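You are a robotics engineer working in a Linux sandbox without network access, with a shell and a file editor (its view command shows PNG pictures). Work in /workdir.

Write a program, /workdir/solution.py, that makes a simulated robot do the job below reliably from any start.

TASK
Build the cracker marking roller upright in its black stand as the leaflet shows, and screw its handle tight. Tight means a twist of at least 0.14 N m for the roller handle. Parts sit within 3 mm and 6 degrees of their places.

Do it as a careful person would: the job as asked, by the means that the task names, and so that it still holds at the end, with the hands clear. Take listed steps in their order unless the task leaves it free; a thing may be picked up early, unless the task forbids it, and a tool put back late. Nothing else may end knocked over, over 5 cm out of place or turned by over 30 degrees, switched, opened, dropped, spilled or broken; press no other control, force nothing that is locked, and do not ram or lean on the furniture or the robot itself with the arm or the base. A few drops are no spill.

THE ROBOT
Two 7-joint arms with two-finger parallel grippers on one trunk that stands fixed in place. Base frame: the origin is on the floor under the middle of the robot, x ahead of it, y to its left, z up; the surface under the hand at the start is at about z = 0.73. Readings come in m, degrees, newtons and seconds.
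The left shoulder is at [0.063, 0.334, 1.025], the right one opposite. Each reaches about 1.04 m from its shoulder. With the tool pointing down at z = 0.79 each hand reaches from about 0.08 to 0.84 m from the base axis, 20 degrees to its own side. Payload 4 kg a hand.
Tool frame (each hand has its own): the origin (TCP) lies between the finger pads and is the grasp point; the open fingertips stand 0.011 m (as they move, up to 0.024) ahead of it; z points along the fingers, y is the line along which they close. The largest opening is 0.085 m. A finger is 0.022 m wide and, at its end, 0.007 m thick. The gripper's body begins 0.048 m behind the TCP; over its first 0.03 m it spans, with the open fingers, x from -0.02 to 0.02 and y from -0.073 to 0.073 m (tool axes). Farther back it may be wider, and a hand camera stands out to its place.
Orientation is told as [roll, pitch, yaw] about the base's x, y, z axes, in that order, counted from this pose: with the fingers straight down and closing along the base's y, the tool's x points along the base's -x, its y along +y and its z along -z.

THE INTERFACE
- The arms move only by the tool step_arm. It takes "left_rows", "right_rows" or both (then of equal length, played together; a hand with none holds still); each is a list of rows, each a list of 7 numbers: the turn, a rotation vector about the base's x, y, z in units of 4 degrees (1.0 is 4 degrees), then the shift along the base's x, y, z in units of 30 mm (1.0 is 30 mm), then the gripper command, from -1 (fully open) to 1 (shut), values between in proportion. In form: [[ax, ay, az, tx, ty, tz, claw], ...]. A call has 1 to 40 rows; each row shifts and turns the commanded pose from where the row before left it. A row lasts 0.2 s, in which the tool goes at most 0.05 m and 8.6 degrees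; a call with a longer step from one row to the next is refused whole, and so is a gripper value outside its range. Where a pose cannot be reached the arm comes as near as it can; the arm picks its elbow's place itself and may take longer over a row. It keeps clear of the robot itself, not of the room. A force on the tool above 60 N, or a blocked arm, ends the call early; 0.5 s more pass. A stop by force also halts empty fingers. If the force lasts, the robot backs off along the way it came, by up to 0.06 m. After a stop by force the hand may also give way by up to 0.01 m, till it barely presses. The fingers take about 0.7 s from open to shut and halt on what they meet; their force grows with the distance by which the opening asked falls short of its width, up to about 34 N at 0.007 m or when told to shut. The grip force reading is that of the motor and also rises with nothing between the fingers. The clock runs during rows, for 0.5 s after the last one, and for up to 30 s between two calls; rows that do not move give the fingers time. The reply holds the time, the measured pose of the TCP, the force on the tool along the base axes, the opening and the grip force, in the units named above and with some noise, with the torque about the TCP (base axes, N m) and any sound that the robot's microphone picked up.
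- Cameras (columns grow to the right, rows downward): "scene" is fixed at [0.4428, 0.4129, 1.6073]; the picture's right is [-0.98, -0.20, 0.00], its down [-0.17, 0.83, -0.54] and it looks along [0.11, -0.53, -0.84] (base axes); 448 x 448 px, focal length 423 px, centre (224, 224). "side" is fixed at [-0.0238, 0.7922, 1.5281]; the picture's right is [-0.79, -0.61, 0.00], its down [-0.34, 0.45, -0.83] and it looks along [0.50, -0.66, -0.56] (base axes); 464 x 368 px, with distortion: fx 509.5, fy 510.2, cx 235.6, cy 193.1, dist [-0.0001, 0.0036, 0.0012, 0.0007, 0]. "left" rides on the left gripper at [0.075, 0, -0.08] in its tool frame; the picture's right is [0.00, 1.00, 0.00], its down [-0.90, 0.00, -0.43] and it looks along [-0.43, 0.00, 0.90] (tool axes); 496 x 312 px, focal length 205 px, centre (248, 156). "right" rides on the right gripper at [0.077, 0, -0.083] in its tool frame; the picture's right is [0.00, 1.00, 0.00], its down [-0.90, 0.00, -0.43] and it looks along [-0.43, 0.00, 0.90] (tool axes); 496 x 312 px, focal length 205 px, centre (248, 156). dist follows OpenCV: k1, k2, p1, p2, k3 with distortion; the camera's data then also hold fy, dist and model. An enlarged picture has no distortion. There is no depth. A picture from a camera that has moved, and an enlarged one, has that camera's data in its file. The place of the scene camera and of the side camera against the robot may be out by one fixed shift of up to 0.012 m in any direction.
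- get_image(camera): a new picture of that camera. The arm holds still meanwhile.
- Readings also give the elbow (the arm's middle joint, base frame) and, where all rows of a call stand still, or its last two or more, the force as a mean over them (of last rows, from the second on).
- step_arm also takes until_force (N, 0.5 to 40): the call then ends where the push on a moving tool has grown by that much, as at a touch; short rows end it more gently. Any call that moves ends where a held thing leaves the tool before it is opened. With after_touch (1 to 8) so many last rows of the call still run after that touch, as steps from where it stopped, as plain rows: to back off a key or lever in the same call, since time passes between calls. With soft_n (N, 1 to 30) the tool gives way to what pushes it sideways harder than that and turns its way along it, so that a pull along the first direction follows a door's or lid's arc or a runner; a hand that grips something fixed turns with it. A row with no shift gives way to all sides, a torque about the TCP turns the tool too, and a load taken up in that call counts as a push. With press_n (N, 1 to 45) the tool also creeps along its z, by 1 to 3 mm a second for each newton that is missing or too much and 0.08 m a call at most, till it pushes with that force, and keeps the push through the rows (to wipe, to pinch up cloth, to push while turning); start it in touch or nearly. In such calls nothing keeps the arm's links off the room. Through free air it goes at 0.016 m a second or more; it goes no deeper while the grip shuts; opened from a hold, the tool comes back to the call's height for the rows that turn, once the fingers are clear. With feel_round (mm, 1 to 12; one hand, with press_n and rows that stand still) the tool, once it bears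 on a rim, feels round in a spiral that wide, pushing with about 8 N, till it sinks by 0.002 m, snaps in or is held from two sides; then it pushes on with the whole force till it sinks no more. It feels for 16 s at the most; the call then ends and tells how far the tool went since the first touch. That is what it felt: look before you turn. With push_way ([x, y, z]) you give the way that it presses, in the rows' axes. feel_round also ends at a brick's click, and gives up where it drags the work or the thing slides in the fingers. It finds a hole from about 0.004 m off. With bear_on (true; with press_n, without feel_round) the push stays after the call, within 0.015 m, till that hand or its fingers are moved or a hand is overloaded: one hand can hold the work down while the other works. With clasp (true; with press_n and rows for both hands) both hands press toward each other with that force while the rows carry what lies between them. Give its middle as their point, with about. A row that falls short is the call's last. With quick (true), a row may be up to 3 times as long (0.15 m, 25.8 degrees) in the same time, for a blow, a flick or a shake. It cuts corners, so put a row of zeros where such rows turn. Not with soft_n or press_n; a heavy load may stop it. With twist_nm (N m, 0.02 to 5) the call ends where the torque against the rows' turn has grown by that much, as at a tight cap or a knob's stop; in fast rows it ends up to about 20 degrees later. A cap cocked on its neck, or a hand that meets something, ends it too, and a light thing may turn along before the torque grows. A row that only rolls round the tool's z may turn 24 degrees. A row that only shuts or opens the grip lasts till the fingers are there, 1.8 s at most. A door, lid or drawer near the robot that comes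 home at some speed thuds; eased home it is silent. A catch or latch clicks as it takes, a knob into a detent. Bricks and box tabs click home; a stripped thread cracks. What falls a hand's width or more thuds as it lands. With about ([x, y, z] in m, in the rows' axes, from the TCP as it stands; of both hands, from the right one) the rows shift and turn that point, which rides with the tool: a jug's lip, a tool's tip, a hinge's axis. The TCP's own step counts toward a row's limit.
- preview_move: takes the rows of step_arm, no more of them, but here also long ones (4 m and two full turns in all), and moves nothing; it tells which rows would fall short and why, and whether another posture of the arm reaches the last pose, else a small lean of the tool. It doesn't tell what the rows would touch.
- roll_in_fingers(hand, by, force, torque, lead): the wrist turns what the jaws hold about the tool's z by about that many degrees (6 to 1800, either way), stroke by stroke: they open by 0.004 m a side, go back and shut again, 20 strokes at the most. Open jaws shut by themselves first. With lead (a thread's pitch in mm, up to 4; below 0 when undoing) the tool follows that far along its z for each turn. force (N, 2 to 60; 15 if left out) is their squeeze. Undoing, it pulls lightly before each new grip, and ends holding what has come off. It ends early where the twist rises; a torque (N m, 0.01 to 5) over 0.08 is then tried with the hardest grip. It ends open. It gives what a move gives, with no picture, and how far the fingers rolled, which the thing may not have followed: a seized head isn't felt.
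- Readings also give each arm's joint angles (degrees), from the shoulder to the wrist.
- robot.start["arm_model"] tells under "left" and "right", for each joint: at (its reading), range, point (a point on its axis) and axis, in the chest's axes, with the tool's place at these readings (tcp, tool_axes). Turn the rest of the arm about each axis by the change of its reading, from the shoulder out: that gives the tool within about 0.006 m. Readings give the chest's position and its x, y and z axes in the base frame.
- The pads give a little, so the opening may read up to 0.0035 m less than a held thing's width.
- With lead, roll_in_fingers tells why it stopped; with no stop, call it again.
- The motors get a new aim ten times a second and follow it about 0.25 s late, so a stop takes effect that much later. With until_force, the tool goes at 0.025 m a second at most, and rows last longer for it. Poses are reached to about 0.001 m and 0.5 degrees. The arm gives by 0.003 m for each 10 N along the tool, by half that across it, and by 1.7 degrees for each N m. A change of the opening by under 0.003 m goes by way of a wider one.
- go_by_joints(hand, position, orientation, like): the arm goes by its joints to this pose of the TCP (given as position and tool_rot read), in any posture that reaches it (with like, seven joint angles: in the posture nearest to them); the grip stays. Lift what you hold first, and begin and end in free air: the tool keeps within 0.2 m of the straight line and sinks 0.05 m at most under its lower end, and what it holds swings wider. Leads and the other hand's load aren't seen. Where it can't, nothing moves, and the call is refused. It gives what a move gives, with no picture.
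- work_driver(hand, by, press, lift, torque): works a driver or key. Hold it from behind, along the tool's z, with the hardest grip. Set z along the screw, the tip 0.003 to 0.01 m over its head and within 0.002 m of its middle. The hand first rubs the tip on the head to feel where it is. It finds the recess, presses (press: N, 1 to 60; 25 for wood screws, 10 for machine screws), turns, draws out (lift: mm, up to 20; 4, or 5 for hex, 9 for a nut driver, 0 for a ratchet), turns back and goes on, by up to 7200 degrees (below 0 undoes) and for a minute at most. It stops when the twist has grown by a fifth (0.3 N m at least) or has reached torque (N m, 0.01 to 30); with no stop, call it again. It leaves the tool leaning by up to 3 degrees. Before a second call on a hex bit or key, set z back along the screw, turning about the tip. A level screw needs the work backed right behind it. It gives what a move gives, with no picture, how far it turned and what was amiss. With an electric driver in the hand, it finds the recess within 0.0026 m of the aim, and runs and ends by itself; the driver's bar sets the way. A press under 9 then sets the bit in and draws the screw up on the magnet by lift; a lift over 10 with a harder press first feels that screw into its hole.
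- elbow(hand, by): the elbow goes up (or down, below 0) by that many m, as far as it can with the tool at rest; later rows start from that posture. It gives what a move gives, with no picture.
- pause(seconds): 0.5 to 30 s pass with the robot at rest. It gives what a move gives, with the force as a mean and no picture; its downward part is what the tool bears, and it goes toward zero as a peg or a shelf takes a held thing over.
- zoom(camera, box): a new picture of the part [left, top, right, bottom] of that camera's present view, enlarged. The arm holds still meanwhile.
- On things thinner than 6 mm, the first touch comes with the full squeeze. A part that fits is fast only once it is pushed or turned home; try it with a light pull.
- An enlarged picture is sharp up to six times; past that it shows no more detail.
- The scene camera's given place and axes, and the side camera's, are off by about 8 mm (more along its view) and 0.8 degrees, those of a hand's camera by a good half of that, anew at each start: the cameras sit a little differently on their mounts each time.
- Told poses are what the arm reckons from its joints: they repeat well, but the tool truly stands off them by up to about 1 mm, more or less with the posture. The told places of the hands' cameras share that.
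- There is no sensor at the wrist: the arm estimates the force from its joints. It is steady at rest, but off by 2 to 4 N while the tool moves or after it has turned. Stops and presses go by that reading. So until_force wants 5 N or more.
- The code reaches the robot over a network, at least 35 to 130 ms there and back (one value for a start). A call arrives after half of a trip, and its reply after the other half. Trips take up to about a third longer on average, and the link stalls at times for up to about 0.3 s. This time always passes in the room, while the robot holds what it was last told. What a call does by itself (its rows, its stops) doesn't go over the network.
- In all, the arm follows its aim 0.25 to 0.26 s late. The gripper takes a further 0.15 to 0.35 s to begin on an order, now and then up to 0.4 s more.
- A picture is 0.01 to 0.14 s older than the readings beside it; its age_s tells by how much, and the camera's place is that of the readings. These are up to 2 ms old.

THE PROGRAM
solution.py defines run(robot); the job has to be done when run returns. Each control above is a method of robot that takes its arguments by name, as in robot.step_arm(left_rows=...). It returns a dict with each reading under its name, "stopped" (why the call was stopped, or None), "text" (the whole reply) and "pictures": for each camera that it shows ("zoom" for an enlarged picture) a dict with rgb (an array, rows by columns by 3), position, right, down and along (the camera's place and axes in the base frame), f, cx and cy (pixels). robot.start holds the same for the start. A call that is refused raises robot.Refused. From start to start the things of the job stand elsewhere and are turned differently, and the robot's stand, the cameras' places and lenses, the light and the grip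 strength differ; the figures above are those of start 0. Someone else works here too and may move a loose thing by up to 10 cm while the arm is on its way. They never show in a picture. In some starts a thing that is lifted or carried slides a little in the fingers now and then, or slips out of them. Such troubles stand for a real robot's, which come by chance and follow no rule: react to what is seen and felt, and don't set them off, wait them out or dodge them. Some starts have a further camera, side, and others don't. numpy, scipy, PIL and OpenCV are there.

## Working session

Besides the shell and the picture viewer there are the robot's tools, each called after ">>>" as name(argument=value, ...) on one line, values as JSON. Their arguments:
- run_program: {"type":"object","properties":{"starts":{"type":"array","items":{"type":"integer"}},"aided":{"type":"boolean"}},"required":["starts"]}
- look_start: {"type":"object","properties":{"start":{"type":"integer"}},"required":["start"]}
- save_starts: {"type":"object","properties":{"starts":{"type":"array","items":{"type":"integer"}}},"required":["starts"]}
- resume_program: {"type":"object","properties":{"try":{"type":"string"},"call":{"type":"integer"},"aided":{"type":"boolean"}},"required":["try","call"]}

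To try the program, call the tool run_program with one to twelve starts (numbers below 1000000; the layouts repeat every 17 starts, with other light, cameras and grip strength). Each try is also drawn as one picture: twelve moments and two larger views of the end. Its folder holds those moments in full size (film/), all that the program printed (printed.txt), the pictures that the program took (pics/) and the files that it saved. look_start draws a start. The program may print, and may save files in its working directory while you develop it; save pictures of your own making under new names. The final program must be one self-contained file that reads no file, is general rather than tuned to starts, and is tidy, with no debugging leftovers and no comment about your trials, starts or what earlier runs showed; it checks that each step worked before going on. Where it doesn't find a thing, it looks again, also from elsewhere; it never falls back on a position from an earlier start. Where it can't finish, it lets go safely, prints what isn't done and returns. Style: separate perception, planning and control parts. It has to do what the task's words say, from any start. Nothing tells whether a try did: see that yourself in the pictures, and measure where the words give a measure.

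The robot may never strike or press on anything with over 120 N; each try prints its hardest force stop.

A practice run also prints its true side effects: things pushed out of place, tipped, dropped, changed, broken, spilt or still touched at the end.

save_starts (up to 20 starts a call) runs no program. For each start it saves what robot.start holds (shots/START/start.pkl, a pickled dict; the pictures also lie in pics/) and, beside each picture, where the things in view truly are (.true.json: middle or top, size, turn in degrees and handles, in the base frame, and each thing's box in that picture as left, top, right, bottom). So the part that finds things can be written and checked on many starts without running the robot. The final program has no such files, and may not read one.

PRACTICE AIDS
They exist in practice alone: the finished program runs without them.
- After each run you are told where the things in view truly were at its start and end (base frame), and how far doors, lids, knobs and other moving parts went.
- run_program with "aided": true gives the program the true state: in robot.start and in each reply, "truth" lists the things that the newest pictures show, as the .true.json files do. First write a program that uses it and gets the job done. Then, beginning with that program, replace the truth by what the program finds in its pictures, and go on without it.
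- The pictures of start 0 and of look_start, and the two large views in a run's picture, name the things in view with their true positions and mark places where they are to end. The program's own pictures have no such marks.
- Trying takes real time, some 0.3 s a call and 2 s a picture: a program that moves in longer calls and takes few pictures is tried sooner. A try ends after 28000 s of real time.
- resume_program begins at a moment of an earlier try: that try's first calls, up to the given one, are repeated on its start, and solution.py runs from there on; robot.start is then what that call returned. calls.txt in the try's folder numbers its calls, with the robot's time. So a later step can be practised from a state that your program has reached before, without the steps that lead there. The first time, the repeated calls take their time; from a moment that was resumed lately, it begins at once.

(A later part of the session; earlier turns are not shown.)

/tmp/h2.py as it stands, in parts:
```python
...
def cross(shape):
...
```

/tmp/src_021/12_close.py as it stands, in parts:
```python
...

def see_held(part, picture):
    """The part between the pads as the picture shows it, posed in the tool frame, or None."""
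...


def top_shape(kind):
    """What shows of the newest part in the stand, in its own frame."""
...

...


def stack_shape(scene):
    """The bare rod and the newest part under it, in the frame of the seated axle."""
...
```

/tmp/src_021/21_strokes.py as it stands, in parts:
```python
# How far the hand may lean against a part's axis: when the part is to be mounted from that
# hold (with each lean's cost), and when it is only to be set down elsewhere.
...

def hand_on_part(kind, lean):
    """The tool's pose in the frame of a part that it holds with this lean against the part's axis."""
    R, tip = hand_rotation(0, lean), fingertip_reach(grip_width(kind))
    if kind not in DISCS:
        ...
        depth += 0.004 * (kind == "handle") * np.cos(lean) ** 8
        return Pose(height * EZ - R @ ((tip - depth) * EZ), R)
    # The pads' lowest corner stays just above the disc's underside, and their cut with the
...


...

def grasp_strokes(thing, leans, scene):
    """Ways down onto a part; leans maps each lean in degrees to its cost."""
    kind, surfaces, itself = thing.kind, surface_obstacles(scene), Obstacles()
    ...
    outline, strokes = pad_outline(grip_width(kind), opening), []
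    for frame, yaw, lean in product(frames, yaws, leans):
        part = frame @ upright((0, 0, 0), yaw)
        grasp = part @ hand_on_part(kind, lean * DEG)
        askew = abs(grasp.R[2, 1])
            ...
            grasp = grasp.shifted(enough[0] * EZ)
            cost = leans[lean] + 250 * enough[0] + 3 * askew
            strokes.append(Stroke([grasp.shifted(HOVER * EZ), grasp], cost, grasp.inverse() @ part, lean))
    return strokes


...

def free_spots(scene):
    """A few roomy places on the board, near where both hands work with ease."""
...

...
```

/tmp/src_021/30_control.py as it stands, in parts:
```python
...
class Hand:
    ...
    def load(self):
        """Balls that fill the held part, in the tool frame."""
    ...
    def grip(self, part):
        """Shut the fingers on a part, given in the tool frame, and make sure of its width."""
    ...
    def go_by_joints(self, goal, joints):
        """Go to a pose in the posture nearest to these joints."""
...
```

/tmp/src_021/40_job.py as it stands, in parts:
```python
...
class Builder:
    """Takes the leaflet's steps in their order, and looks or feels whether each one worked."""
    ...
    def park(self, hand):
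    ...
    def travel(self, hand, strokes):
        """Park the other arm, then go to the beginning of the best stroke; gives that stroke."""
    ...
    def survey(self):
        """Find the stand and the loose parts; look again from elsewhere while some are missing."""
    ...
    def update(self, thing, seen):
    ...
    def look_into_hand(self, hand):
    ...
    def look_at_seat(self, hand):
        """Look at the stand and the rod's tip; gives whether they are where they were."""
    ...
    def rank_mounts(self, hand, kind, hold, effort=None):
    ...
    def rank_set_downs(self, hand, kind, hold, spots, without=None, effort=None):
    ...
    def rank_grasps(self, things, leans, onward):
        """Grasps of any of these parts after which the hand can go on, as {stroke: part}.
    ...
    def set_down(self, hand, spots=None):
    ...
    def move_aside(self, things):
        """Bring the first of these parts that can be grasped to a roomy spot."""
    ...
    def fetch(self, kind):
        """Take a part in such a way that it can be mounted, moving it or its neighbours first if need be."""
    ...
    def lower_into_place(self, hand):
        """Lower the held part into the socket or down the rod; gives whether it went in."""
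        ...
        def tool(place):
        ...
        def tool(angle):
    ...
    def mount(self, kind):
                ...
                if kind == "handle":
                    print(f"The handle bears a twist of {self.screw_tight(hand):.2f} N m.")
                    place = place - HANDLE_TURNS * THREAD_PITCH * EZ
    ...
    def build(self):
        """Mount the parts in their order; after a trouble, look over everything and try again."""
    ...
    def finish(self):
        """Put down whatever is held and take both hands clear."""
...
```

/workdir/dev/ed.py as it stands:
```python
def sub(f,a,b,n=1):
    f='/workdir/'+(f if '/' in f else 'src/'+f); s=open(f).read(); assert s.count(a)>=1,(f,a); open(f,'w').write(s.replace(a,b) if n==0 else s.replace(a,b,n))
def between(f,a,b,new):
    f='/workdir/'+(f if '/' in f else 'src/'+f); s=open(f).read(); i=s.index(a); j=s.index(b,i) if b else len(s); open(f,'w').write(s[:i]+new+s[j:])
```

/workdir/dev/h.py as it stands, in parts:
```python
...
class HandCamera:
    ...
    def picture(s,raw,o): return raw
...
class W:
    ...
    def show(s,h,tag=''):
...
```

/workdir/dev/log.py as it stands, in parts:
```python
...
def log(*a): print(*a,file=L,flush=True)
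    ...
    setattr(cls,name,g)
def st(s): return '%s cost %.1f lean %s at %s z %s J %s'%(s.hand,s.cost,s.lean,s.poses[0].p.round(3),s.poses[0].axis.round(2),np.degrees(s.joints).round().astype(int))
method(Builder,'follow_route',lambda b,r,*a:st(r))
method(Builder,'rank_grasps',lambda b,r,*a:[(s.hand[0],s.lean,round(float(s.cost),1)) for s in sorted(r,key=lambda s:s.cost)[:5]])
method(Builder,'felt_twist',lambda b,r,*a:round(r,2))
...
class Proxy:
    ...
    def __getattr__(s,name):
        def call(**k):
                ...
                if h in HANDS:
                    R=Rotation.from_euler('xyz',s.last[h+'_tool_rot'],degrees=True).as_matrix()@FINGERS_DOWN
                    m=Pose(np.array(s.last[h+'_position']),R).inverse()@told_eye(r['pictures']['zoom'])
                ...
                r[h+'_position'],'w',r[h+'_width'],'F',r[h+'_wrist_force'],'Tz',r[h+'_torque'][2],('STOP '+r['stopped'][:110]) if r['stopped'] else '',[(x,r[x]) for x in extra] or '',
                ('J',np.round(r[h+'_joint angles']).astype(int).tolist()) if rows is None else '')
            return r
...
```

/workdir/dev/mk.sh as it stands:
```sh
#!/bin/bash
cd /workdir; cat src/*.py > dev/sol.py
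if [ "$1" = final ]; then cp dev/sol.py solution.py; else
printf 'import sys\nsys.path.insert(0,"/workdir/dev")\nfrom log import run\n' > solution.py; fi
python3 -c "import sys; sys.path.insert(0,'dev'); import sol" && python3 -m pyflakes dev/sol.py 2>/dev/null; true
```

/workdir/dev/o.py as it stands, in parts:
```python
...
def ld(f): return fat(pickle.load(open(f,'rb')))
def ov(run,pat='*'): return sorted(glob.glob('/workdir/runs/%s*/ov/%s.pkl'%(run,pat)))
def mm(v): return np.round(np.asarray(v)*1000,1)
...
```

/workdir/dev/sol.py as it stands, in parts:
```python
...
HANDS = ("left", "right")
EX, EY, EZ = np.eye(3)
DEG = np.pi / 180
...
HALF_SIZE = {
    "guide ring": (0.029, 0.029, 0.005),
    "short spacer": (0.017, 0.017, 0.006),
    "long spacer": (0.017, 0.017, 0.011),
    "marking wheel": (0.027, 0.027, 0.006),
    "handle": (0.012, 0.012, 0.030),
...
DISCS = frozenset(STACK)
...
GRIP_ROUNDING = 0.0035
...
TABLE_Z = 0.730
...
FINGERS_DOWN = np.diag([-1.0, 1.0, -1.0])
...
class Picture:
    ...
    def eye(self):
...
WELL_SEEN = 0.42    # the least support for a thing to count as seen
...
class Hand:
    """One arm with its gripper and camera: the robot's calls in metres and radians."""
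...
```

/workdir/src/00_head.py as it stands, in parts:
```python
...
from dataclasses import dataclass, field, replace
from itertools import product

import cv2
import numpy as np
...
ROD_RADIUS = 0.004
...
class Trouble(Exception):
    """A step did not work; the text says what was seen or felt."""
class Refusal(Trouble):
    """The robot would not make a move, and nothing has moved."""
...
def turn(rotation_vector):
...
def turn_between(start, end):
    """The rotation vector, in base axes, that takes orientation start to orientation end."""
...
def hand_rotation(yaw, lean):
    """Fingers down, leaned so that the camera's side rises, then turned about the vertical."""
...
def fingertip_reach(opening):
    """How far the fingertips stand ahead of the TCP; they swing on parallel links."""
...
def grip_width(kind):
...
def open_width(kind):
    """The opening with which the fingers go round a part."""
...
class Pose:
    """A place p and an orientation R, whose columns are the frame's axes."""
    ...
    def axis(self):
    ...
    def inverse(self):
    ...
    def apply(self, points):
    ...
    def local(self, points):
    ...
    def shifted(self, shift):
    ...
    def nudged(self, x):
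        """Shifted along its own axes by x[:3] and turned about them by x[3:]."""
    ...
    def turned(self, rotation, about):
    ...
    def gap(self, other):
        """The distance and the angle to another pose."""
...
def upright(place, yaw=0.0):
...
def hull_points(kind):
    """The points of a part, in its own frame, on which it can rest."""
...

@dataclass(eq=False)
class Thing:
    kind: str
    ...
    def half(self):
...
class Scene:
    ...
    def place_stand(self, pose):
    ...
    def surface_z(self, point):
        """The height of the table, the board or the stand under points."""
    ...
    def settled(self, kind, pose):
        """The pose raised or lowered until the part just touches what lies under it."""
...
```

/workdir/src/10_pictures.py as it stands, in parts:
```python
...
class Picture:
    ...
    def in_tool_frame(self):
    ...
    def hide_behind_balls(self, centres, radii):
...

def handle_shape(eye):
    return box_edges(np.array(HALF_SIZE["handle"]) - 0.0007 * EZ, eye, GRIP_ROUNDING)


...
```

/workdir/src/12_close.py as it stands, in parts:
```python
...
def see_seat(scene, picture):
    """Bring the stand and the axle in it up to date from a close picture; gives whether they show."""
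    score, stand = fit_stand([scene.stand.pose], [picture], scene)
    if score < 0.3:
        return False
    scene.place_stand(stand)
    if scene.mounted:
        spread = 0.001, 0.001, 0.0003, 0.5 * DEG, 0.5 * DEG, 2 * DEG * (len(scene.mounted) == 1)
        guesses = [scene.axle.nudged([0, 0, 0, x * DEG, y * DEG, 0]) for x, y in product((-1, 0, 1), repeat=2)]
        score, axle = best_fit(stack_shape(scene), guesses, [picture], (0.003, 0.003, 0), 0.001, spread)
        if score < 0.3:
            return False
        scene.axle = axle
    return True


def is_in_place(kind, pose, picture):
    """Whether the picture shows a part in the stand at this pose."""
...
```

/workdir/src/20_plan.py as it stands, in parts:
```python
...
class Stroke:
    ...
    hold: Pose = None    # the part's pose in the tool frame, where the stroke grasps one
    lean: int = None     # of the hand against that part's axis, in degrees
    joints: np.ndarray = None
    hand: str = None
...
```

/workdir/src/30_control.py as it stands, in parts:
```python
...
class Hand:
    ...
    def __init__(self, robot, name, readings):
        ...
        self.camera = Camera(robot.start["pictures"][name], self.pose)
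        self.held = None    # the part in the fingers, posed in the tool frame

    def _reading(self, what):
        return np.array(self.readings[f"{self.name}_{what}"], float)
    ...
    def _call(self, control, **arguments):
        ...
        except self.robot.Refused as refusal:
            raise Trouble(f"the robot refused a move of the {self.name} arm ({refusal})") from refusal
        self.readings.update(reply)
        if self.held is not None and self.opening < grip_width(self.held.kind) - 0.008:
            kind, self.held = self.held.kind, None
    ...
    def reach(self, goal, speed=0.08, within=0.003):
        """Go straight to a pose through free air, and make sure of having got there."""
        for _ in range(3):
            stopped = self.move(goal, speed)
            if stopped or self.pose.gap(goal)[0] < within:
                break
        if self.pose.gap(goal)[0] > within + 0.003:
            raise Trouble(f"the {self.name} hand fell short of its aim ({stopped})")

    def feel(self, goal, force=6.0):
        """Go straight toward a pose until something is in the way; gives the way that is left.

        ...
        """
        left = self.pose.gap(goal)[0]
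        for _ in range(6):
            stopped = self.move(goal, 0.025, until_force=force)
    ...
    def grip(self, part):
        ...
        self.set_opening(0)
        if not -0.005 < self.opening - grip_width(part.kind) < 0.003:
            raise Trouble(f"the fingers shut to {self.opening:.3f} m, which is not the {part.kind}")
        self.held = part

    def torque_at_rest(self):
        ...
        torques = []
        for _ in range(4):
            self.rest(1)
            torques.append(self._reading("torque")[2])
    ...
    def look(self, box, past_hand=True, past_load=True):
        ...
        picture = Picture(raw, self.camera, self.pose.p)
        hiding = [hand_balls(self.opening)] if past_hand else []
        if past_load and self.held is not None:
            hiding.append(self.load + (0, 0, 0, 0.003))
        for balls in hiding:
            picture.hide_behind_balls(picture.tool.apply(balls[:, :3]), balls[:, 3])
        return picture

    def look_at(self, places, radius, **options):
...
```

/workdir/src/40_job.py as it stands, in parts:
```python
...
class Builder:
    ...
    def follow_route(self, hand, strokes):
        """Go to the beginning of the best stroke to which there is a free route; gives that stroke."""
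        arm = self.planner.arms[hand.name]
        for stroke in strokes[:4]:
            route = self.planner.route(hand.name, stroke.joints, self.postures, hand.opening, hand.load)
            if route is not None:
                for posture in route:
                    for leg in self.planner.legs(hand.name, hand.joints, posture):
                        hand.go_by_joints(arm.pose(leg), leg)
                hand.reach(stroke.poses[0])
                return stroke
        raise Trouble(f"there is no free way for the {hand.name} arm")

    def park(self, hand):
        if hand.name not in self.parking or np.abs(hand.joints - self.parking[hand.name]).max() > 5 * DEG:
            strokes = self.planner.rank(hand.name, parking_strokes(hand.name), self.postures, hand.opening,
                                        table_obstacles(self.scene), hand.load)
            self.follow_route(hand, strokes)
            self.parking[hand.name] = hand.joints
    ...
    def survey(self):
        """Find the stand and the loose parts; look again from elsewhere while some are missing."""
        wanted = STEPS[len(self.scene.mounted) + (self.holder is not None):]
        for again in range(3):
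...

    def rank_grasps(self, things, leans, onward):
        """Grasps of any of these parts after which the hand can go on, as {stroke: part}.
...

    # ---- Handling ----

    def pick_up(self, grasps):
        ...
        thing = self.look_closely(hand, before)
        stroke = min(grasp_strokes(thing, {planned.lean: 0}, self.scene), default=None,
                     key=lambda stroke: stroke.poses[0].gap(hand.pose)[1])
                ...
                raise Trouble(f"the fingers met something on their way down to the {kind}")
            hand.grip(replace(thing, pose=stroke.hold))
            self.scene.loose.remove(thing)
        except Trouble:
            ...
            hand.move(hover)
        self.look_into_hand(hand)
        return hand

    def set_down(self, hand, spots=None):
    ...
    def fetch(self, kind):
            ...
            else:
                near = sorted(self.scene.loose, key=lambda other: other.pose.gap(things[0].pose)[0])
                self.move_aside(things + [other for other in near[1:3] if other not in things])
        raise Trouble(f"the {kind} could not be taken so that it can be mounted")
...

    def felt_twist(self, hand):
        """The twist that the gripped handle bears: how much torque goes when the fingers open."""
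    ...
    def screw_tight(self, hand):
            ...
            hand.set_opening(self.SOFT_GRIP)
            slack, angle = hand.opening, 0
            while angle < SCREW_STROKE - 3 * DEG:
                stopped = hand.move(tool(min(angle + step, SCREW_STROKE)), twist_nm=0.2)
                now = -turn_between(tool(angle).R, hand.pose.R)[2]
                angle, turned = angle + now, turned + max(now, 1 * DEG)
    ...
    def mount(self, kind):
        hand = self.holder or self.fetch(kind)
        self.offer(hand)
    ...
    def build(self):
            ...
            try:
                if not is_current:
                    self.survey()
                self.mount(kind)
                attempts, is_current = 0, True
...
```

```bash
cd /workdir && python3 - <<'E'
exec(open('/workdir/dev/ed.py').read())
between('12_close.py','def see_held(part, picture):','def top_shape','''def see_held_disc(part, pictures):
    """The pose of a disc between the pads, or None; the search widens until the disc shows well."""
    best = WELL_SEEN, None
    for reach, step, pitches in ((0.0014, 0.0007, (0,)), (0.006, 0.001, range(-12, 13, 3)),
                                 (0.02, 0.002, range(-60, 61, 5))):
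        spread = step, 0.0005, step, 2 * DEG, 3 * DEG, 0
        guesses = [pitched(part, pitch * DEG) for pitch in pitches]
        score, pose = best_fit(SHAPES[part.kind], guesses, pictures, (reach, 0, reach), step, spread)
        if score > best[0] + 0.04:
            best = score, pose
        if best[0] > 0.65 and reach > 0.002:
            break
    return best[1]


def see_held_bar(part, pictures):
    """The pose of the handle or the axle between the pads, or None.

    The camera sees a bar from within the plane in which it can slide, and so tells little of its
    distance. The answer is therefore the least slide that puts its two ends where they show.
    """
    ends = ends_shape(part.kind)
    for reach, step, swing_most in ((0, 0.001, 0), (0.01, 0.001, 16), (0.024, 0.002, 64)):
        shifts, best = shift_grid((reach, 0, reach), step), (-1, None)
        for pitch in np.linspace(-swing_most, swing_most, 17 if reach else 1) * DEG:
            guess = pitched(part, pitch)
            scores = (support(SHAPES[part.kind], guess, pictures, shifts, step)
                      + support(ends, guess, pictures, shifts, step)
                      - 0.3 * np.hypot(np.linalg.norm(shifts, axis=1), 0.04 * pitch) / max(reach, step))
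            if scores.max() > best[0]:
                best = scores.max(), guess.shifted(shifts[scores.argmax()])
        pose = refine(ends, best[1], pictures, (0.0007, 0, 0.0007, 0, 0.5 * DEG, 0), 0.0015)
        if support(ends, pose, pictures)[0] > 0.6 and support(SHAPES[part.kind], pose, pictures)[0] > WELL_SEEN:
            return pose
    return None


def see_held(part, picture):
    """The part between the pads as the picture shows it, posed in the tool frame, or None."""
    pose = (see_held_disc if part.kind in DISCS else see_held_bar)(part, [picture.in_tool_frame()])
    return pose and replace(part, pose=pose)


''')
sub('12_close.py','def see_held_disc(part','''def pitched(part, angle):
    """The pose of a held part after it has swung about the line between the pads."""
    return part.pose.turned(turn(angle * EY), (fingertip_reach(grip_width(part.kind)) - 0.008) * EZ)


def see_held_disc(part''')
sub('10_pictures.py','''def handle_shape(eye):
    return box_edges(np.array(HALF_SIZE["handle"]) - 0.0007 * EZ, eye, GRIP_ROUNDING)
''','''def handle_shape(eye, spacing=0.003):
    return box_edges(np.array(HALF_SIZE["handle"]) - 0.0007 * EZ, eye, GRIP_ROUNDING, spacing)


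def ends_shape(kind):
    """The two ends of the outline of a red bar that is held with its y along the tool's."""
    def edges(eye):
        whole = handle_shape(eye, 0.001)
        behind_rod = (kind == "axle") & (whole[:, 2] > 0) & (np.abs(whole[:, 1]) < 0.0055)
        whole[:, 6] *= (whole[:, 6] == 1) * (np.abs(whole[:, 4]) > 0.5) * ~behind_rod
        whole[:, 6] *= np.where((kind == "axle") & (whole[:, 2] > 0), 3, 1)
        return whole
    return edges
''')
E
dev/mk.sh; cat > /tmp/h3.py <<'E'
exec(open('/workdir/dev/o.py').read())
rng=np.random.default_rng(0)
for run in ('021_start22','021_start21','021_start0','020'):
    truth={}
    for f in ov(run,'*see_held'):
        part,pic=ld(f)
        if part.kind in DISCS: continue
        part=truth.setdefault(part.kind,part)
        def err(r):
            if r is None: return None
            d=part.pose.local(r.pose.apply(-0.03*EZ))+0.03*EZ
            return (*mm(d[[0,2]]).tolist(),round(float(np.degrees(turn_between(part.pose.R,r.pose.R)[1]))))
        r=see_held(part,pic); p=[pic.in_tool_frame()]
        out=[]
        for k in range(4):
            g=replace(part,pose=pitched(part,rng.normal()*6*DEG).shifted(rng.normal(size=3)*(0.003,0,0.003)))
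            out.append((err(g),err(see_held(g,pic))))
        print(run[-7:],os.path.basename(f)[:3],part.kind,err(r),r and (support(ends_shape(part.kind),r.pose,p).round(2),support(SHAPES[part.kind],r.pose,p).round(2)),' '.join('%s>%s'%o for o in out).replace(', ',','))
E
time python3 /tmp/h3.py | sed 's/array//g'
```

```text
start22 005 axle (1.2, -0.3, 0) (([0.93]), ([0.62])) (-0.8,-0.5,1)>(1.1,-0.3,0) (-0.3,0.1,-3)>(1.0,-2.1,-2) (4.8,-3.5,-4)>(3.7,-2.0,-5) (14.2,1.4,-14)>(1.9,1.6,0)
start22 008 axle (2.0, -0.0, -1) (([0.96]), ([0.71])) (0.2,-1.9,-3)>(1.5,-3.0,-3) (-1.7,3.5,-1)>(2.7,1.7,0) (-2.2,1.5,5)>(2.9,2.3,0) (2.7,0.8,-3)>(2.3,-0.3,-2)
start22 011 axle (2.0, -0.1, -1) (([0.96]), ([0.74])) (-0.7,1.2,-1)>(2.2,-0.0,-1) (-0.7,-1.8,-4)>(1.3,-3.6,-4) (2.7,3.8,-8)>(2.2,-0.0,-1) (-6.6,-2.9,2)>(1.4,-2.7,-3)
start22 015 axle (2.3, 0.1, -1) (([0.97]), ([0.77])) (-7.2,6.0,11)>(3.1,2.8,0) (-1.8,1.4,0)>(2.6,0.9,-1) (-1.1,2.7,3)>(2.5,0.5,-1) (4.9,-2.8,-3)>(2.3,0.2,-1)
start22 018 axle (2.1, 0.0, -1) (([0.97]), ([0.78])) (-5.2,-2.0,2)>(1.7,-1.9,-2) (-2.9,-6.7,4)>(1.8,-1.6,-2) (-0.8,-0.0,6)>(2.8,1.8,0) (-3.2,0.6,-4)>(2.0,-1.0,-2)
start22 021 axle (2.3, 0.1, -1) (([0.93]), ([0.73])) (2.8,-0.6,1)>(2.5,1.2,0) (2.3,0.8,-8)>(2.2,-0.6,-2) (-2.3,3.2,-5)>(2.6,0.1,-2) (0.1,-3.1,-3)>(1.5,-3.1,-3)
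start22 024 axle (2.1, 0.0, -1) (([0.95]), ([0.71])) (3.7,-0.2,1)>(2.6,1.6,0) (-0.6,4.0,3)>(3.3,3.8,1) (-4.9,-4.0,5)>(2.1,-0.4,-1) (10.8,2.1,-14)>(11.4,0.8,-13)
start21 003 axle (0.1, 0.0, 0) (([0.97]), ([0.72])) (2.3,1.3,0)>(2.1,1.8,-1) (-11.3,1.5,9)>(0.0,0.2,0) (-0.9,4.1,5)>(1.2,4.8,3) (0.8,-2.4,-1)>(-0.4,-1.5,-1)
start21 005 axle (0.3, 0.2, 0) (([0.98]), ([0.8])) (3.2,-3.1,-3)>(-0.2,-1.6,-1) (-6.1,2.7,2)>(0.3,0.1,0) (-11.9,2.7,8)>(0.6,1.1,0) (-3.3,0.9,2)>(0.3,0.2,0)
start21 056 handle (-2.1, -0.4, 1) (([0.98]), ([0.92])) (-0.4,0.4,2)>(-2.1,-1.3,2) (0.4,-0.1,-5)>(-2.9,1.3,-1) (5.4,4.6,-5)>(-2.3,-0.7,1) (-1.0,7.2,2)>(-2.5,-0.5,1)
start21 058 handle (-2.2, -0.4, 1) (([0.94]), ([0.92])) (-1.4,0.8,3)>(-2.6,-1.3,2) (-8.0,5.2,11)>(-2.2,-1.1,1) (-10.1,0.5,10)>(-1.9,-2.1,2) (-5.2,0.7,5)>(-2.1,-1.5,2)
_start0 003 axle (0.2, 0.6, 0) (([0.76]), ([0.7])) (7.2,3.6,-9)>(7.9,2.6,-9) (2.7,-2.7,-1)>(-0.1,-0.5,-1) (-2.2,0.0,-3)>(-0.3,-1.6,-2) (2.4,0.1,2)>(0.9,2.3,0)
020 003 axle (0.8, -1.1, 0) (([0.93]), ([0.72])) (-10.2,-1.3,7)>(0.1,-3.7,-1) (5.6,-2.0,-8)>(0.1,-3.7,-1) (2.0,-2.5,-4)>(0.5,-4.0,-2) (-0.0,0.3,5)>(1.1,1.8,3)
020 005 axle (1.2, -0.7, 0) (([0.97]), ([0.76])) (-5.5,1.5,-3)>(0.9,-2.1,-1) (1.9,1.1,-5)>(0.6,-2.7,-1) (-8.0,-4.7,0)>(-0.1,-5.2,-2) (0.6,-6.4,0)>(-0.0,-4.7,-1)
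real	0m7.500s
user	0m7.609s
sys	0m0.083s
```

```bash
cd /workdir && python3 - <<'E'
exec(open('/workdir/dev/ed.py').read())
sub('00_head.py','from itertools import product\n','from itertools import product\nfrom typing import NamedTuple\n')
sub('20_plan.py','''@dataclass(eq=False)
class Stroke:''','''class Grip(NamedTuple):
    """How a part is taken."""
    lean: int    # of the hand against the part's axis, in degrees
    along: float = 0.0    # how far from the usual place, along that axis


@dataclass(eq=False)
class Stroke:''')
sub('20_plan.py','''    lean: int = None     # of the hand against that part's axis, in degrees
''','''    grip: Grip = None
''')
between('21_strokes.py','# How far the hand may lean','HOVER =','''# The grips from which a part can be mounted, each with its cost, and those with which it can
# be carried to another place.
MOUNT_GRIPS = {
    "axle": {Grip(70): 0, Grip(62): 0.1, Grip(78): 0.2},
    "handle": {Grip(0): 0},
    **dict.fromkeys(DISCS, {Grip(lean): 0.01 * max(0, lean - 30) for lean in (10, 20, 30, 42, 50, 56)}),
}
CARRY_GRIPS = {
    "axle": {Grip(lean, along): 15 * along for lean in (90, 70, 110, -90) for along in (0, 0.035, 0.06, 0.085)},
    "handle": {Grip(lean): 0 for lean in (0, 180, *range(-135, -29, 15), *range(30, 136, 15))},
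    **dict.fromkeys(DISCS, {Grip(lean): 0 for lean in (0, 20, -20, 40, -40, 60, 80)}),
}
''')
sub('21_strokes.py','''def hand_on_part(kind, lean):
    """The tool's pose in the frame of a part that it holds with this lean against the part's axis."""
    R, tip = hand_rotation(0, lean), fingertip_reach(grip_width(kind))''','''def hand_on_part(kind, grip):
    """The tool's pose in the frame of a part that it holds with this grip."""
    lean = grip.lean * DEG
    R, tip = hand_rotation(0, lean), fingertip_reach(grip_width(kind))''')
sub('21_strokes.py','return Pose(height * EZ - R','return Pose((height + grip.along) * EZ - R')
sub('21_strokes.py','''def grasp_strokes(thing, leans, scene):
    """Ways down onto a part; leans maps each lean in degrees to its cost."""''','''def grasp_strokes(thing, grips, scene):
    """Ways down onto a part; grips maps each grip to its cost."""''')
sub('21_strokes.py','for frame, yaw, lean in product(frames, yaws, leans):','for frame, yaw, grip in product(frames, yaws, grips):')
sub('21_strokes.py','hand_on_part(kind, lean * DEG)','hand_on_part(kind, grip)')
sub('21_strokes.py','cost = leans[lean] +','cost = grips[grip] +')
sub('21_strokes.py','grasp.inverse() @ part, lean))','grasp.inverse() @ part, grip))')

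# --- close
between('12_close.py','    score, stand = fit_stand([scene.stand.pose], [picture], scene)','def is_in_place','''    score, stand = fit_stand([scene.stand.pose], [picture], scene)
    if score > WELL_SEEN:
        scene.place_stand(stand)
    if not scene.mounted:
        return score > WELL_SEEN
    spread = 0.001, 0.001, 0.0003, 0.5 * DEG, 0.5 * DEG, 2 * DEG * (len(scene.mounted) == 1)
    guesses = [scene.axle.nudged([0, 0, 0, x * DEG, y * DEG, 0]) for x, y in product((-1, 0, 1), repeat=2)]
    score, axle = best_fit(stack_shape(scene), guesses, [picture], (0.003, 0.003, 0), 0.001, spread)
    if score > 0.35:
        scene.axle = axle
    return score > 0.35


''')
# --- control
sub('30_control.py','raise Trouble(f"the robot refused','raise Refusal(f"the robot refused')
sub('30_control.py','''        self.held = None    # the part in the fingers, posed in the tool frame
''','''        self.held = None    # the part in the fingers, posed in the tool frame
        self.held_width = 0.0
''')
sub('30_control.py','self.opening < grip_width(self.held.kind) - 0.008:','self.opening < self.held_width - 0.006:')
between('30_control.py','        left = self.pose.gap(goal)[0]\n        for _ in range(6)','        for _ in range(6)','        left = np.inf\n')
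sub('30_control.py','''        if not -0.005 < self.opening - grip_width(part.kind) < 0.003:
            raise Trouble(f"the fingers shut to {self.opening:.3f} m, which is not the {part.kind}")
        self.held = part''','''        width = 2 * ROD_RADIUS if part.by_rod else grip_width(part.kind)
        if not -0.005 < self.opening - width < 0.003:
            raise Trouble(f"the fingers shut to {self.opening:.3f} m, which is not the {part.kind}")
        self.held, self.held_width = part, self.opening''')
between('30_control.py','        hiding = [hand_balls','        return picture','''        hiding = [hand_balls(self.opening)] if past_hand else []
        if past_load and self.held is not None:
            hiding.append(self.load + (0, 0, 0, 0.003))
            picture.hide_within((picture.tool @ self.held.pose).apply(hull_points(self.held.kind)))
        for balls in hiding:
            picture.hide_behind_balls(picture.tool.apply(balls[:, :3]), balls[:, 3])
''')
# --- job
between('40_job.py','        arm = self.planner.arms[hand.name]\n        for stroke in strokes[:4]','    def park(','''        arm = self.planner.arms[hand.name]
        for stroke in strokes[:6]:
            route = self.planner.route(hand.name, stroke.joints, self.postures, hand.opening, hand.load)
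            if route is None:
                continue
            try:
                for posture in route:
                    for leg in self.planner.legs(hand.name, hand.joints, posture):
                        hand.go_by_joints(arm.pose(leg), leg)
            except Refusal:
                continue
            hand.reach(stroke.poses[0])
            return stroke
        raise Trouble(f"there is no free way for the {hand.name} arm")

''')
sub('40_job.py','STEPS[len(self.scene.mounted) + (self.holder is not None):]','STEPS[len(self.scene.mounted):]')
between('40_job.py','    def rank_grasps(','    # ---- Handling','''    def rank_grasps(self, things, grips, onward):
        """Grasps of any of these parts after which the hand can go on, as {stroke: part}.

        onward(hand, grip) lists the strokes with which it can, and their cost is added in.
        """
        grasps = {}
        for hand in self.hands.values():
            following = {}
            for thing in things:
                for stroke in self.rank(hand, grasp_strokes(thing, grips, self.scene), open_width(thing.kind), thing):
                    if stroke.grip not in following:
                        following[stroke.grip] = onward(hand, stroke.grip)[:60]
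                    if following[stroke.grip]:
                        stroke.cost += min(then.cost + self.CARRYING * joint_way(stroke.joints, then.joints)
                                           for then in following[stroke.grip])
                        grasps[stroke] = thing
        return grasps

    def grasps_to_mount(self, things):
        kind = things[0].kind
        return self.rank_grasps(things, MOUNT_GRIPS[kind], lambda hand, grip: self.rank_mounts(
            hand, kind, hand_on_part(kind, grip).inverse(), effort=0))

    def grasps_to_set_down(self, thing, spots):
        kind = thing.kind
        return self.rank_grasps([thing], CARRY_GRIPS[kind], lambda hand, grip: self.rank_set_downs(
            hand, kind, hand_on_part(kind, grip).inverse(), spots, thing, effort=0))

''')
sub('40_job.py','{planned.lean: 0}','{planned.grip: 0}')
sub('40_job.py','''            hand.grip(replace(thing, pose=stroke.hold))
''','''            hand.grip(replace(thing, pose=stroke.hold.shifted(hand.pose.local(grasp.p) * (1, 0, 1))))
''')
sub('40_job.py','''        self.look_into_hand(hand)
        return hand
''','''        if not hand.held.by_rod:
            self.look_into_hand(hand)
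        return hand
''')
sub('40_job.py','''                near = sorted(self.scene.loose, key=lambda other: other.pose.gap(things[0].pose)[0])
                self.move_aside(things + [other for other in near[1:3] if other not in things])''','''                self.move_aside(things + neighbours(things, self.scene))''')
sub('21_strokes.py','def free_spots(scene):','''def neighbours(things, scene):
    """The other loose parts that lie near enough to these to be in a hand's way, the nearest first."""
    own = Obstacles()
    for thing in things:
        own.add_thing(thing)
    gaps = {other: own.clearance(thing_balls(other.kind, other.pose)) for other in scene.loose if other not in things}
    return sorted((other for other in gaps if gaps[other] < 0.06), key=gaps.get)


def free_spots(scene):''')
between('40_job.py','        for _ in range(4):\n            strokes = self.rank_mounts','    def felt_twist','''        for _ in range(3):
            strokes = self.rank_mounts(hand, kind, hand.held.pose)
            strokes.sort(key=lambda stroke: stroke.cost + sum(stroke.poses[0].gap(pose)[1] < 25 * DEG for pose in tried))
            tried.append(self.travel(hand, strokes).poses[0])
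            if self.look_at_seat(hand) and self.lower_into_place(hand):
                return
        raise Trouble(f"the {kind} did not go in as it was held")

''')
sub('40_job.py','''            slack, angle = hand.opening, 0
''','''            slack, angle = hand.opening, 0
            if slack < self.SOFT_GRIP + 0.001:
                raise Trouble("the handle is not between the fingers")
''')
sub('40_job.py','hand = self.holder or self.fetch(kind)','hand = self.fetch(kind)')
sub('40_job.py','''                if not is_current:
                    self.survey()
''','''                if self.holder is not None:
                    self.set_down(self.holder)
                if not is_current:
                    self.survey()
''')
sub('dev/log.py',"s.cost,s.lean,","s.cost,s.grip and tuple(s.grip),")
sub('dev/log.py',"(s.hand[0],s.lean,","(s.hand[0],*s.grip,")
E
dev/mk.sh; grep -n "lean" src/40_job.py; ls shots; python3 - <<'E'
import json,glob
f=sorted(glob.glob('/workdir/shots/2/pics/*.true.json'))
d=json.load(open(f[0])); print(f); print(type(d), json.dumps(d)[:900])
E
cat dev/p.py | head -50
```

```text
69:    def go_and_view(self, hand, target, sight, yaws, leans, play):
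70:        strokes = view_strokes(target, sight, hand.camera, yaws, leans, play)
0
1
10
11
12
13
14
15
16
17
18
19
2
21
22
24
26
29
3
30
31
35
4
5
6
7
8
9
['/workdir/shots/2/pics/000_left.true.json', '/workdir/shots/2/pics/000_right.true.json', '/workdir/shots/2/pics/000_scene.true.json', '/workdir/shots/2/pics/000_side.true.json']
<class 'dict'> {"time_s": 0.0, "things": [{"name": "roller stand", "centre": [0.464, 0.01, 0.76], "size": [0.11, 0.11, 0.04], "yaw": -91.0, "tilt": 0, "foot_top_z": [0.74, 0.78], "box": [153, 20, 238, 105]}, {"name": "roller axle", "centre": [0.378, -0.069, 0.752], "size": [0.024, 0.024, 0.2], "yaw": 88.0, "tilt": 90, "foot_top_z": [0.74, 0.764], "box": [69, 0, 213, 10]}, {"name": "guide ring", "centre": [0.453, -0.304, 0.745], "size": [0.058, 0.058, 0.01], "yaw": -46.0, "tilt": 0, "foot_top_z": [0.74, 0.75], "box": [0, 37, 26, 78]}, {"name": "short spacer", "centre": [0.515, 0.126, 0.746], "size": [0.034, 0.034, 0.012], "yaw": 10.0, "tilt": 0, "foot_top_z": [0.74, 0.752], "box": [264, 88, 285, 110]}, {"name": "marking wheel", "centre": [0.327, 0.169, 0.746], "size": [0.054, 0.054, 0.012], "yaw": 28.0, "tilt": 0, "foot_top_z": [0.74, 0.752]}, {"name": "long spacer", "centre": [0.54, -0.383, 0.751], "si
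import glob,json,pickle,time,sys,os
for _f in sorted(glob.glob('/workdir/src/[012]*.py')): exec(compile(open(_f).read(),_f,'exec'))
np.set_printoptions(precision=4,suppress=True,linewidth=200)
def load(f):
    p={k:(np.array(v) if isinstance(v,list) else v) for k,v in json.load(open(f[:-4]+'.json')).items()}
    p['rgb']=cv2.imread(f)[...,::-1].copy(); return p
NAME={'roller stand':'stand','roller axle':'axle','roller handle':'handle','grey prep board':'board'}
def truth(s):
    out={}
    for f in glob.glob('/workdir/shots/%d/pics/*.true.json'%(s if os.path.exists('/workdir/shots/%d'%s) else s%17)):
        for t in json.load(open(f))['things']:
            if 'size' in t: out[(t['name'],tuple(t['centre']))]=dict(t,kind=NAME.get(t['name'],t['name']))
    return list(out.values())
MOUNT={}
def camera(h,s):
    st=pickle.load(open('/workdir/shots/%d/start.pkl'%s,'rb'))
    return Camera(st['pictures'][h],Pose(np.array(st[h+'_position']),FINGERS_DOWN))
def draw(pic,items,scale=1):
    im=cv2.resize(pic.rgb[...,::-1].astype(np.uint8),None,fx=scale,fy=scale,interpolation=cv2.INTER_CUBIC)
    for shape,pose in items:
        sp=pic.eye.inverse()@pose; P,T,Wt=edges_in_view(shape,sp); seen=sp.apply(P)
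        for (u,v),ok in zip((pic.pixels(seen)+0.5)*scale-0.5,pic.shows(seen)):
            if abs(u)<5000 and abs(v)<5000: cv2.circle(im,(int(u*8),int(v*8)),6,(255,0,255) if ok else (255,255,0),-1,cv2.LINE_AA,3)
    return im
def mont(ims,cols,out='/tmp/m.png'):
    H=max(i.shape[0] for i in ims);W=max(i.shape[1] for i in ims)
    g=np.zeros(((len(ims)+cols-1)//cols*H,cols*W,3),np.uint8)
    for k,i in enumerate(ims):
        r,c=divmod(k,cols); g[r*H:r*H+i.shape[0],c*W:c*W+i.shape[1]]=i
    cv2.imwrite(out,g)
NOB=np.zeros((0,4))
def oldpic(f,cam,w=0.085,hide=True):
    raw=load(f); tool=told_eye(raw)@cam.told_mount.inverse(); p=Picture(raw,cam,tool.p)
    if hide: b=hand_balls(w); p.hide_behind_balls(p.tool.apply(b[:,:3]),b[:,3])
    return p
def compare(scene,T,quiet=False):
    out=[]
    for t in T:
        k=t['kind']
        if k not in HALF_SIZE: continue
        c=[x for x in scene.loose+[scene.stand,scene.board] if x is not None and x.kind==k]
        pos=lambda x:x.pose.p+(0.07*x.pose.axis if k=='axle' else 0)
        if not c: out.append('%s MISSING'%k); continue
        x=min(c,key=lambda x:np.linalg.norm(pos(x)-t['centre'])); e=(pos(x)-t['centre'])*1000; tl=np.degrees(min(x.tilt,np.pi-x.tilt))
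        if not quiet or np.abs(e).max()>quiet or abs(tl-t['tilt'])>6: out.append('%s %s t%d/%d'%(k[:7],e.round(1),round(tl),t['tilt']))
    return out
```

```bash
cd /workdir && python3 - <<'E'
exec(open('/workdir/dev/ed.py').read())
between('40_job.py','''        grasps = {}
        for hand in self.hands.values():
            following = {}''','    def grasps_to_mount','''        strokes, grasps = {thing: grasp_strokes(thing, grips, self.scene) for thing in things}, {}
        grips = {stroke.grip for thing in things for stroke in strokes[thing]}
        for hand in self.hands.values():
            following = {grip: onward(hand, grip)[:60] for grip in grips}
            for thing in things:
                useful = [stroke for stroke in strokes[thing] if following[stroke.grip]]
                for stroke in self.rank(hand, useful, open_width(thing.kind), thing):
                    stroke.cost += min(then.cost + self.CARRYING * joint_way(stroke.joints, then.joints)
                                       for then in following[stroke.grip])
                    grasps[stroke] = thing
        return grasps

''')
E
dev/mk.sh; cat > dev/fake.py <<'E'
"""planning-only dry run on the true layouts: python3 dev/fake.py seed layouts..."""
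exec(open('/workdir/dev/o.py').read())
NAME={'roller stand':'stand','roller axle':'axle','roller handle':'handle','grey prep board':'board'}
def truth(s):
    out={}
    for n in (s,s+17,s+34):
      for f in glob.glob('/workdir/shots/%d/pics/*.true.json'%n):
        for t in json.load(open(f))['things']:
            if 'size' in t and (n==s or t['name']=='leaflet'): out[(t['name'],tuple(t['centre']))]=dict(t,kind=NAME.get(t['name'],t['name']))
    return list(out.values())
def fill(scene,s,rng):
    T=truth(s); g=lambda k:[t for t in T if t['kind']==k]
    scene.board=Thing('board',upright(g('board')[0]['centre']))
    t=g('stand')[0]; scene.place_stand(upright(t['centre'],t['yaw']*DEG))
    if g('leaflet'):
        t=g('leaflet')[0]; scene.leaflet=upright([*t['centre'][:2],TABLE_Z],(t['yaw']+90)*DEG).nudged([-0.0965,0,0,0,0,0])
    else: scene.leaflet=upright([scene.board.pose.p[0]+0.26,scene.board.pose.p[1],TABLE_Z],0)
    for t in T:
        k=t['kind']; p=np.array(t['centre'])
        if k=='axle': pose=Pose(p+(0,0.07,0),turn(90*DEG*EX))
        elif k=='handle': pose=upright(p,t['yaw']*DEG) if t['tilt']<45 else Pose(p,turn(-10*DEG*EZ)@turn(90*DEG*EY))
        elif k in DISCS:
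            l=scene.board.pose.local(p)[:2]; a=np.argmax(np.abs(l)-scene.board.half[:2]); d=np.eye(3)[a]*np.sign(l[a])
            pose=Pose(p,turn(np.cross(EZ,d)*t['tilt']*DEG))
        else: continue
        scene.loose.append(Thing(k,scene.settled(k,pose),True))
    if rng is not None:
        for t in scene.loose:
            if rng.random()<0.4:
                for _ in range(50):
                    a=rng.uniform(0,7); p=t.pose.p+rng.uniform(0.03,0.1)*np.array([np.cos(a),np.sin(a),0])
                    R=np.eye(3) if t.kind in DISCS else turn(rng.normal()*0.3*EZ)@t.pose.R
                    q=scene.settled(t.kind,Pose(p,R)); z=scene.surface_z(q.apply(hull_points(t.kind)))
                    if np.ptp(z)==0 and p[0]>scene.board.pose.p[0]-0.17 and table_obstacles(scene,t).clearance(thing_balls(t.kind,q))>0.002: t.pose=q; break
class Fake:
    class Refused(Exception): pass
    def __init__(s,n):
        s.start=pickle.load(open('/workdir/shots/%d/start.pkl'%n,'rb')); s.arms={h:ArmModel(s.start,h) for h in HANDS}
        s.J={h:np.radians(s.start[h+'_joint angles']) for h in HANDS}; s.w={h:0.085 for h in HANDS}; s.legs=0
    def reply(s):
        r={'stopped':None}
        for h in HANDS:
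            p=s.arms[h].pose(s.J[h]); r.update({h+'_position':p.p,h+'_tool_rot':Rotation.from_matrix(p.R@FINGERS_DOWN).as_euler('xyz',degrees=True),h+'_joint angles':np.degrees(s.J[h]),h+'_width':s.w[h]})
        return r
    def go_by_joints(s,hand,like,**k):
        s.J[hand]=np.radians(like); s.legs+=1; return s.reply()
    def step_arm(s,**k):
        for h in HANDS:
            if h+'_rows' in k:
                p=s.arms[h].pose(s.J[h])
                for r in k[h+'_rows']:
                    p=Pose(p.p+0.03*np.array(r[3:6]),turn(4*DEG*np.array(r[:3]))@p.R); s.J[h]=s.arms[h].solve(p.p[None],p.R[None],s.J[h][None],4)[0][0]
                    if r[6]<1: s.w[h]=(1-r[6])/2*0.085
        return s.reply()
def dry(n,seed):
    rob=Fake(n); b=Builder(rob); out=[]; fill(b.scene,n,np.random.default_rng(seed*100+n) if seed else None)
    n0=len(b.scene.loose)
    b.survey=lambda:None; b.look_closely=lambda h,t:t; b.look_into_hand=lambda h:None; b.look_at_seat=lambda h:True; b.confirm=lambda *a:None; b.screw_tight=lambda h:0.3
    for h in b.hands.values():
        def grip(part,h=h):
            rob.w[h.name]=0.008 if part.by_rod else grip_width(part.kind); Hand.grip(h,part)
        h.grip=grip
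    fr=b.follow_route
    def follow(hand,strokes):
        l=rob.legs; s=fr(hand,strokes)
        if s.grip: out.append('%s%d%s'%(hand.name[0],s.grip.lean,'+%d'%(s.grip.along*1000) if s.grip.along else ''))
        elif s.hold: out[-1]+=':%d'%(rob.legs-l)
        return s
    b.follow_route=follow
    sd=b.set_down
    def setd(hand,spots=None):
        k=hand.held.kind; sd(hand,spots); out[-1]+='(SET %s)'%k[:7]
    b.set_down=setd
    sol.print=lambda s:out.append('!!'+s) if not s.startswith(('Step','The handle')) else None
    t=time.time(); b.ATTEMPTS=2; b.build(); b.finish()
    print(n,seed,n0,'OK' if len(b.scene.mounted)==11 else 'FAIL',' '.join(out),'%.0fs'%(time.time()-t),flush=True)
    return b
if __name__=='__main__':
    for n in sys.argv[2:]: dry(int(n),int(sys.argv[1]))
E
export OMP_NUM_THREADS=1 OPENBLAS_NUM_THREADS=1; (python3 dev/fake.py 0 0 1 2 3 4 5 6 7 8 > /tmp/f0.txt 2>&1 &  python3 dev/fake.py 0 9 10 11 12 13 14 15 16 > /tmp/f1.txt 2>&1; wait); cat /tmp/f0.txt /tmp/f1.txt
```

```text
0 0 11 FAIL r62:2 r56:1 r30:1 r30:2 r30:1 r30:1 r20:1 r10:2 r10:1 r10:1 r105:4(SET handle) r90:1(SET handle) r90:1(SET handle) r90:1(SET handle) r90:1(SET handle) r90:1(SET handle) !!With the handle: the handle could not be taken so that it can be mounted. r90:1(SET handle) r90:1(SET handle) r90:1(SET handle) r90:1(SET handle) r90:1(SET handle) r90:1(SET handle) !!With the handle: the handle could not be taken so that it can be mounted. 96s
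1 0 11 FAIL l70:2 l56:1 l30:1 l42:1 l30:3 l42:1 l20:1 l42:2 r-40:3(SET short s) !!With the short spacer: neither hand can grasp the short spacer. !!With the short spacer: neither hand can grasp the short spacer. 33s
2 0 11 FAIL l70+60:2(SET axle) l70:4 l56:1 l30:1 l42:1 l42:1 l42:1 l42:2 l56:2 r-40:2(SET short s) !!With the short spacer: neither hand can grasp the short spacer. !!With the short spacer: neither hand can grasp the short spacer. 38s
3 0 11 FAIL r78:2 r56:1 r30:1 r42:1 r30:1 r42:1 r42:3 r20:1 r10:1 r20:1 r-30:1(SET handle) r0:1(SET handle) r0:1(SET handle) r0:1(SET handle) r0:1(SET handle) r0:1(SET handle) !!With the handle: the handle could not be taken so that it can be mounted. r0:1(SET handle) r0:1(SET handle) r0:1(SET handle) r0:1(SET handle) r0:1(SET handle) r0:1(SET handle) !!With the handle: the handle could not be taken so that it can be mounted. 103s
4 0 11 FAIL l70:2 l56:1 l20:2 l30:1 l42:1 l42:1 l56:2 l60:3(SET marking) !!With the marking wheel: neither hand can grasp the marking wheel. !!With the marking wheel: neither hand can grasp the marking wheel. 25s
5 0 11 FAIL r70:2 r56:2 r30:1 r42:1 r30:1 r30:1 r56:1 r20:2 r42:1 r20:1 r0:1(SET handle) r0:1(SET handle) r0:1(SET handle) r0:1(SET handle) r0:1(SET handle) r0:1(SET handle) !!With the handle: the handle could not be taken so that it can be mounted. r0:1(SET handle) r0:1(SET handle) r0:1(SET handle) r0:1(SET handle) r0:1(SET handle) r0:1(SET handle) !!With the handle: the handle could not be taken so that it can be mounted. 93s
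6 0 11 FAIL l70:2 l56:1 l30:1 l30:1 l30:1 l30:1 l42:2 l20:1 l20:1 r-40:2(SET guide r) !!With the guide ring: neither hand can grasp the guide ring. !!With the guide ring: neither hand can grasp the guide ring. 30s
7 0 11 FAIL l70:4 l56:1 l50:1 l42:1 l42:1 l42:1 l56:1 l42:1 l42:1 l42:1 l105:1(SET handle) l90:1(SET handle) l90:1(SET handle) l90:1(SET handle) l90:1(SET handle) l90:1(SET handle) !!With the handle: the handle could not be taken so that it can be mounted. l90:1(SET handle) l90:1(SET handle) l90:1(SET handle) l90:1(SET handle) l90:1(SET handle) l90:1(SET handle) !!With the handle: the handle could not be taken so that it can be mounted. 69s
8 0 11 FAIL r70:3 r56:2 r30:1 r42:2 r30:1 r42:1 r30:1 r10:1 r42:1 r10:1 r-30:1(SET handle) r-30:1(SET handle) r-30:1(SET handle) r0:1(SET handle) r0:1(SET handle) r0:1(SET handle) !!With the handle: the handle could not be taken so that it can be mounted. r0:1(SET handle) r0:1(SET handle) r0:1(SET handle) r0:1(SET handle) r0:1(SET handle) r0:1(SET handle) !!With the handle: the handle could not be taken so that it can be mounted. 82s
9 0 11 FAIL l70:3 l56:1 l30:1 l30:1 l30:2 l30:1 l20:1 l20:2 l30:1 r-20:3(SET guide r) !!With the guide ring: neither hand can grasp the guide ring. !!With the guide ring: neither hand can grasp the guide ring. 32s
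10 0 11 FAIL l-20:1(SET marking) !!With the axle: neither hand can grasp the axle. !!With the axle: neither hand can grasp the axle. 27s
11 0 11 FAIL l70:4 l56:1 l30:1 l30:1 l30:1 l30:1 l20:1 l42:3 r-40:2(SET short s) !!With the short spacer: neither hand can grasp the short spacer. !!With the short spacer: neither hand can grasp the short spacer. 30s
12 0 11 OK l70:2 l56:1 l30:2 l30:1 l30:1 l30:1 l20:1 l10:3 l30:1 l20:2 l0:3 33s
13 0 11 FAIL l70:2 l56:1 l30:1 l42:1 l30:1 l42:1 l50:1 l56:2 l42:2 l30:2 l0:2 !!With the handle: the left hand fell short of its aim (None). !!With the handle: no handle is to be seen. 31s
14 0 11 FAIL l70:4 l56:1 l30:2 l30:1 l30:1 l30:2 l50:1 l10:2 l10:1 l50 !!With the guide ring: there is no free way for the left arm.:3(SET guide r) !!With the guide ring: neither hand can grasp the guide ring. 41s
15 0 11 FAIL r70:2 r56:1 r30:1 r42:1 r30:1 r42:1 r20:2 r42:1 r10:1 r10:1 r0:2(SET handle) r0:1(SET handle) r0:1(SET handle) r0:1(SET handle) r0:1(SET handle) r0:1(SET handle) !!With the handle: the handle could not be taken so that it can be mounted. r0:1(SET handle) r0:1(SET handle) r0:1(SET handle) r0:1(SET handle) r0:1(SET handle) r0:1(SET handle) !!With the handle: the handle could not be taken so that it can be mounted. 102s
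16 0 11 OK l62:2 l56:1 l50:1 l42:1 l30:2 l42:1 l30:1 l50:2 l30:3 l30:2 r-30:3(SET handle) r0:3 39s
```

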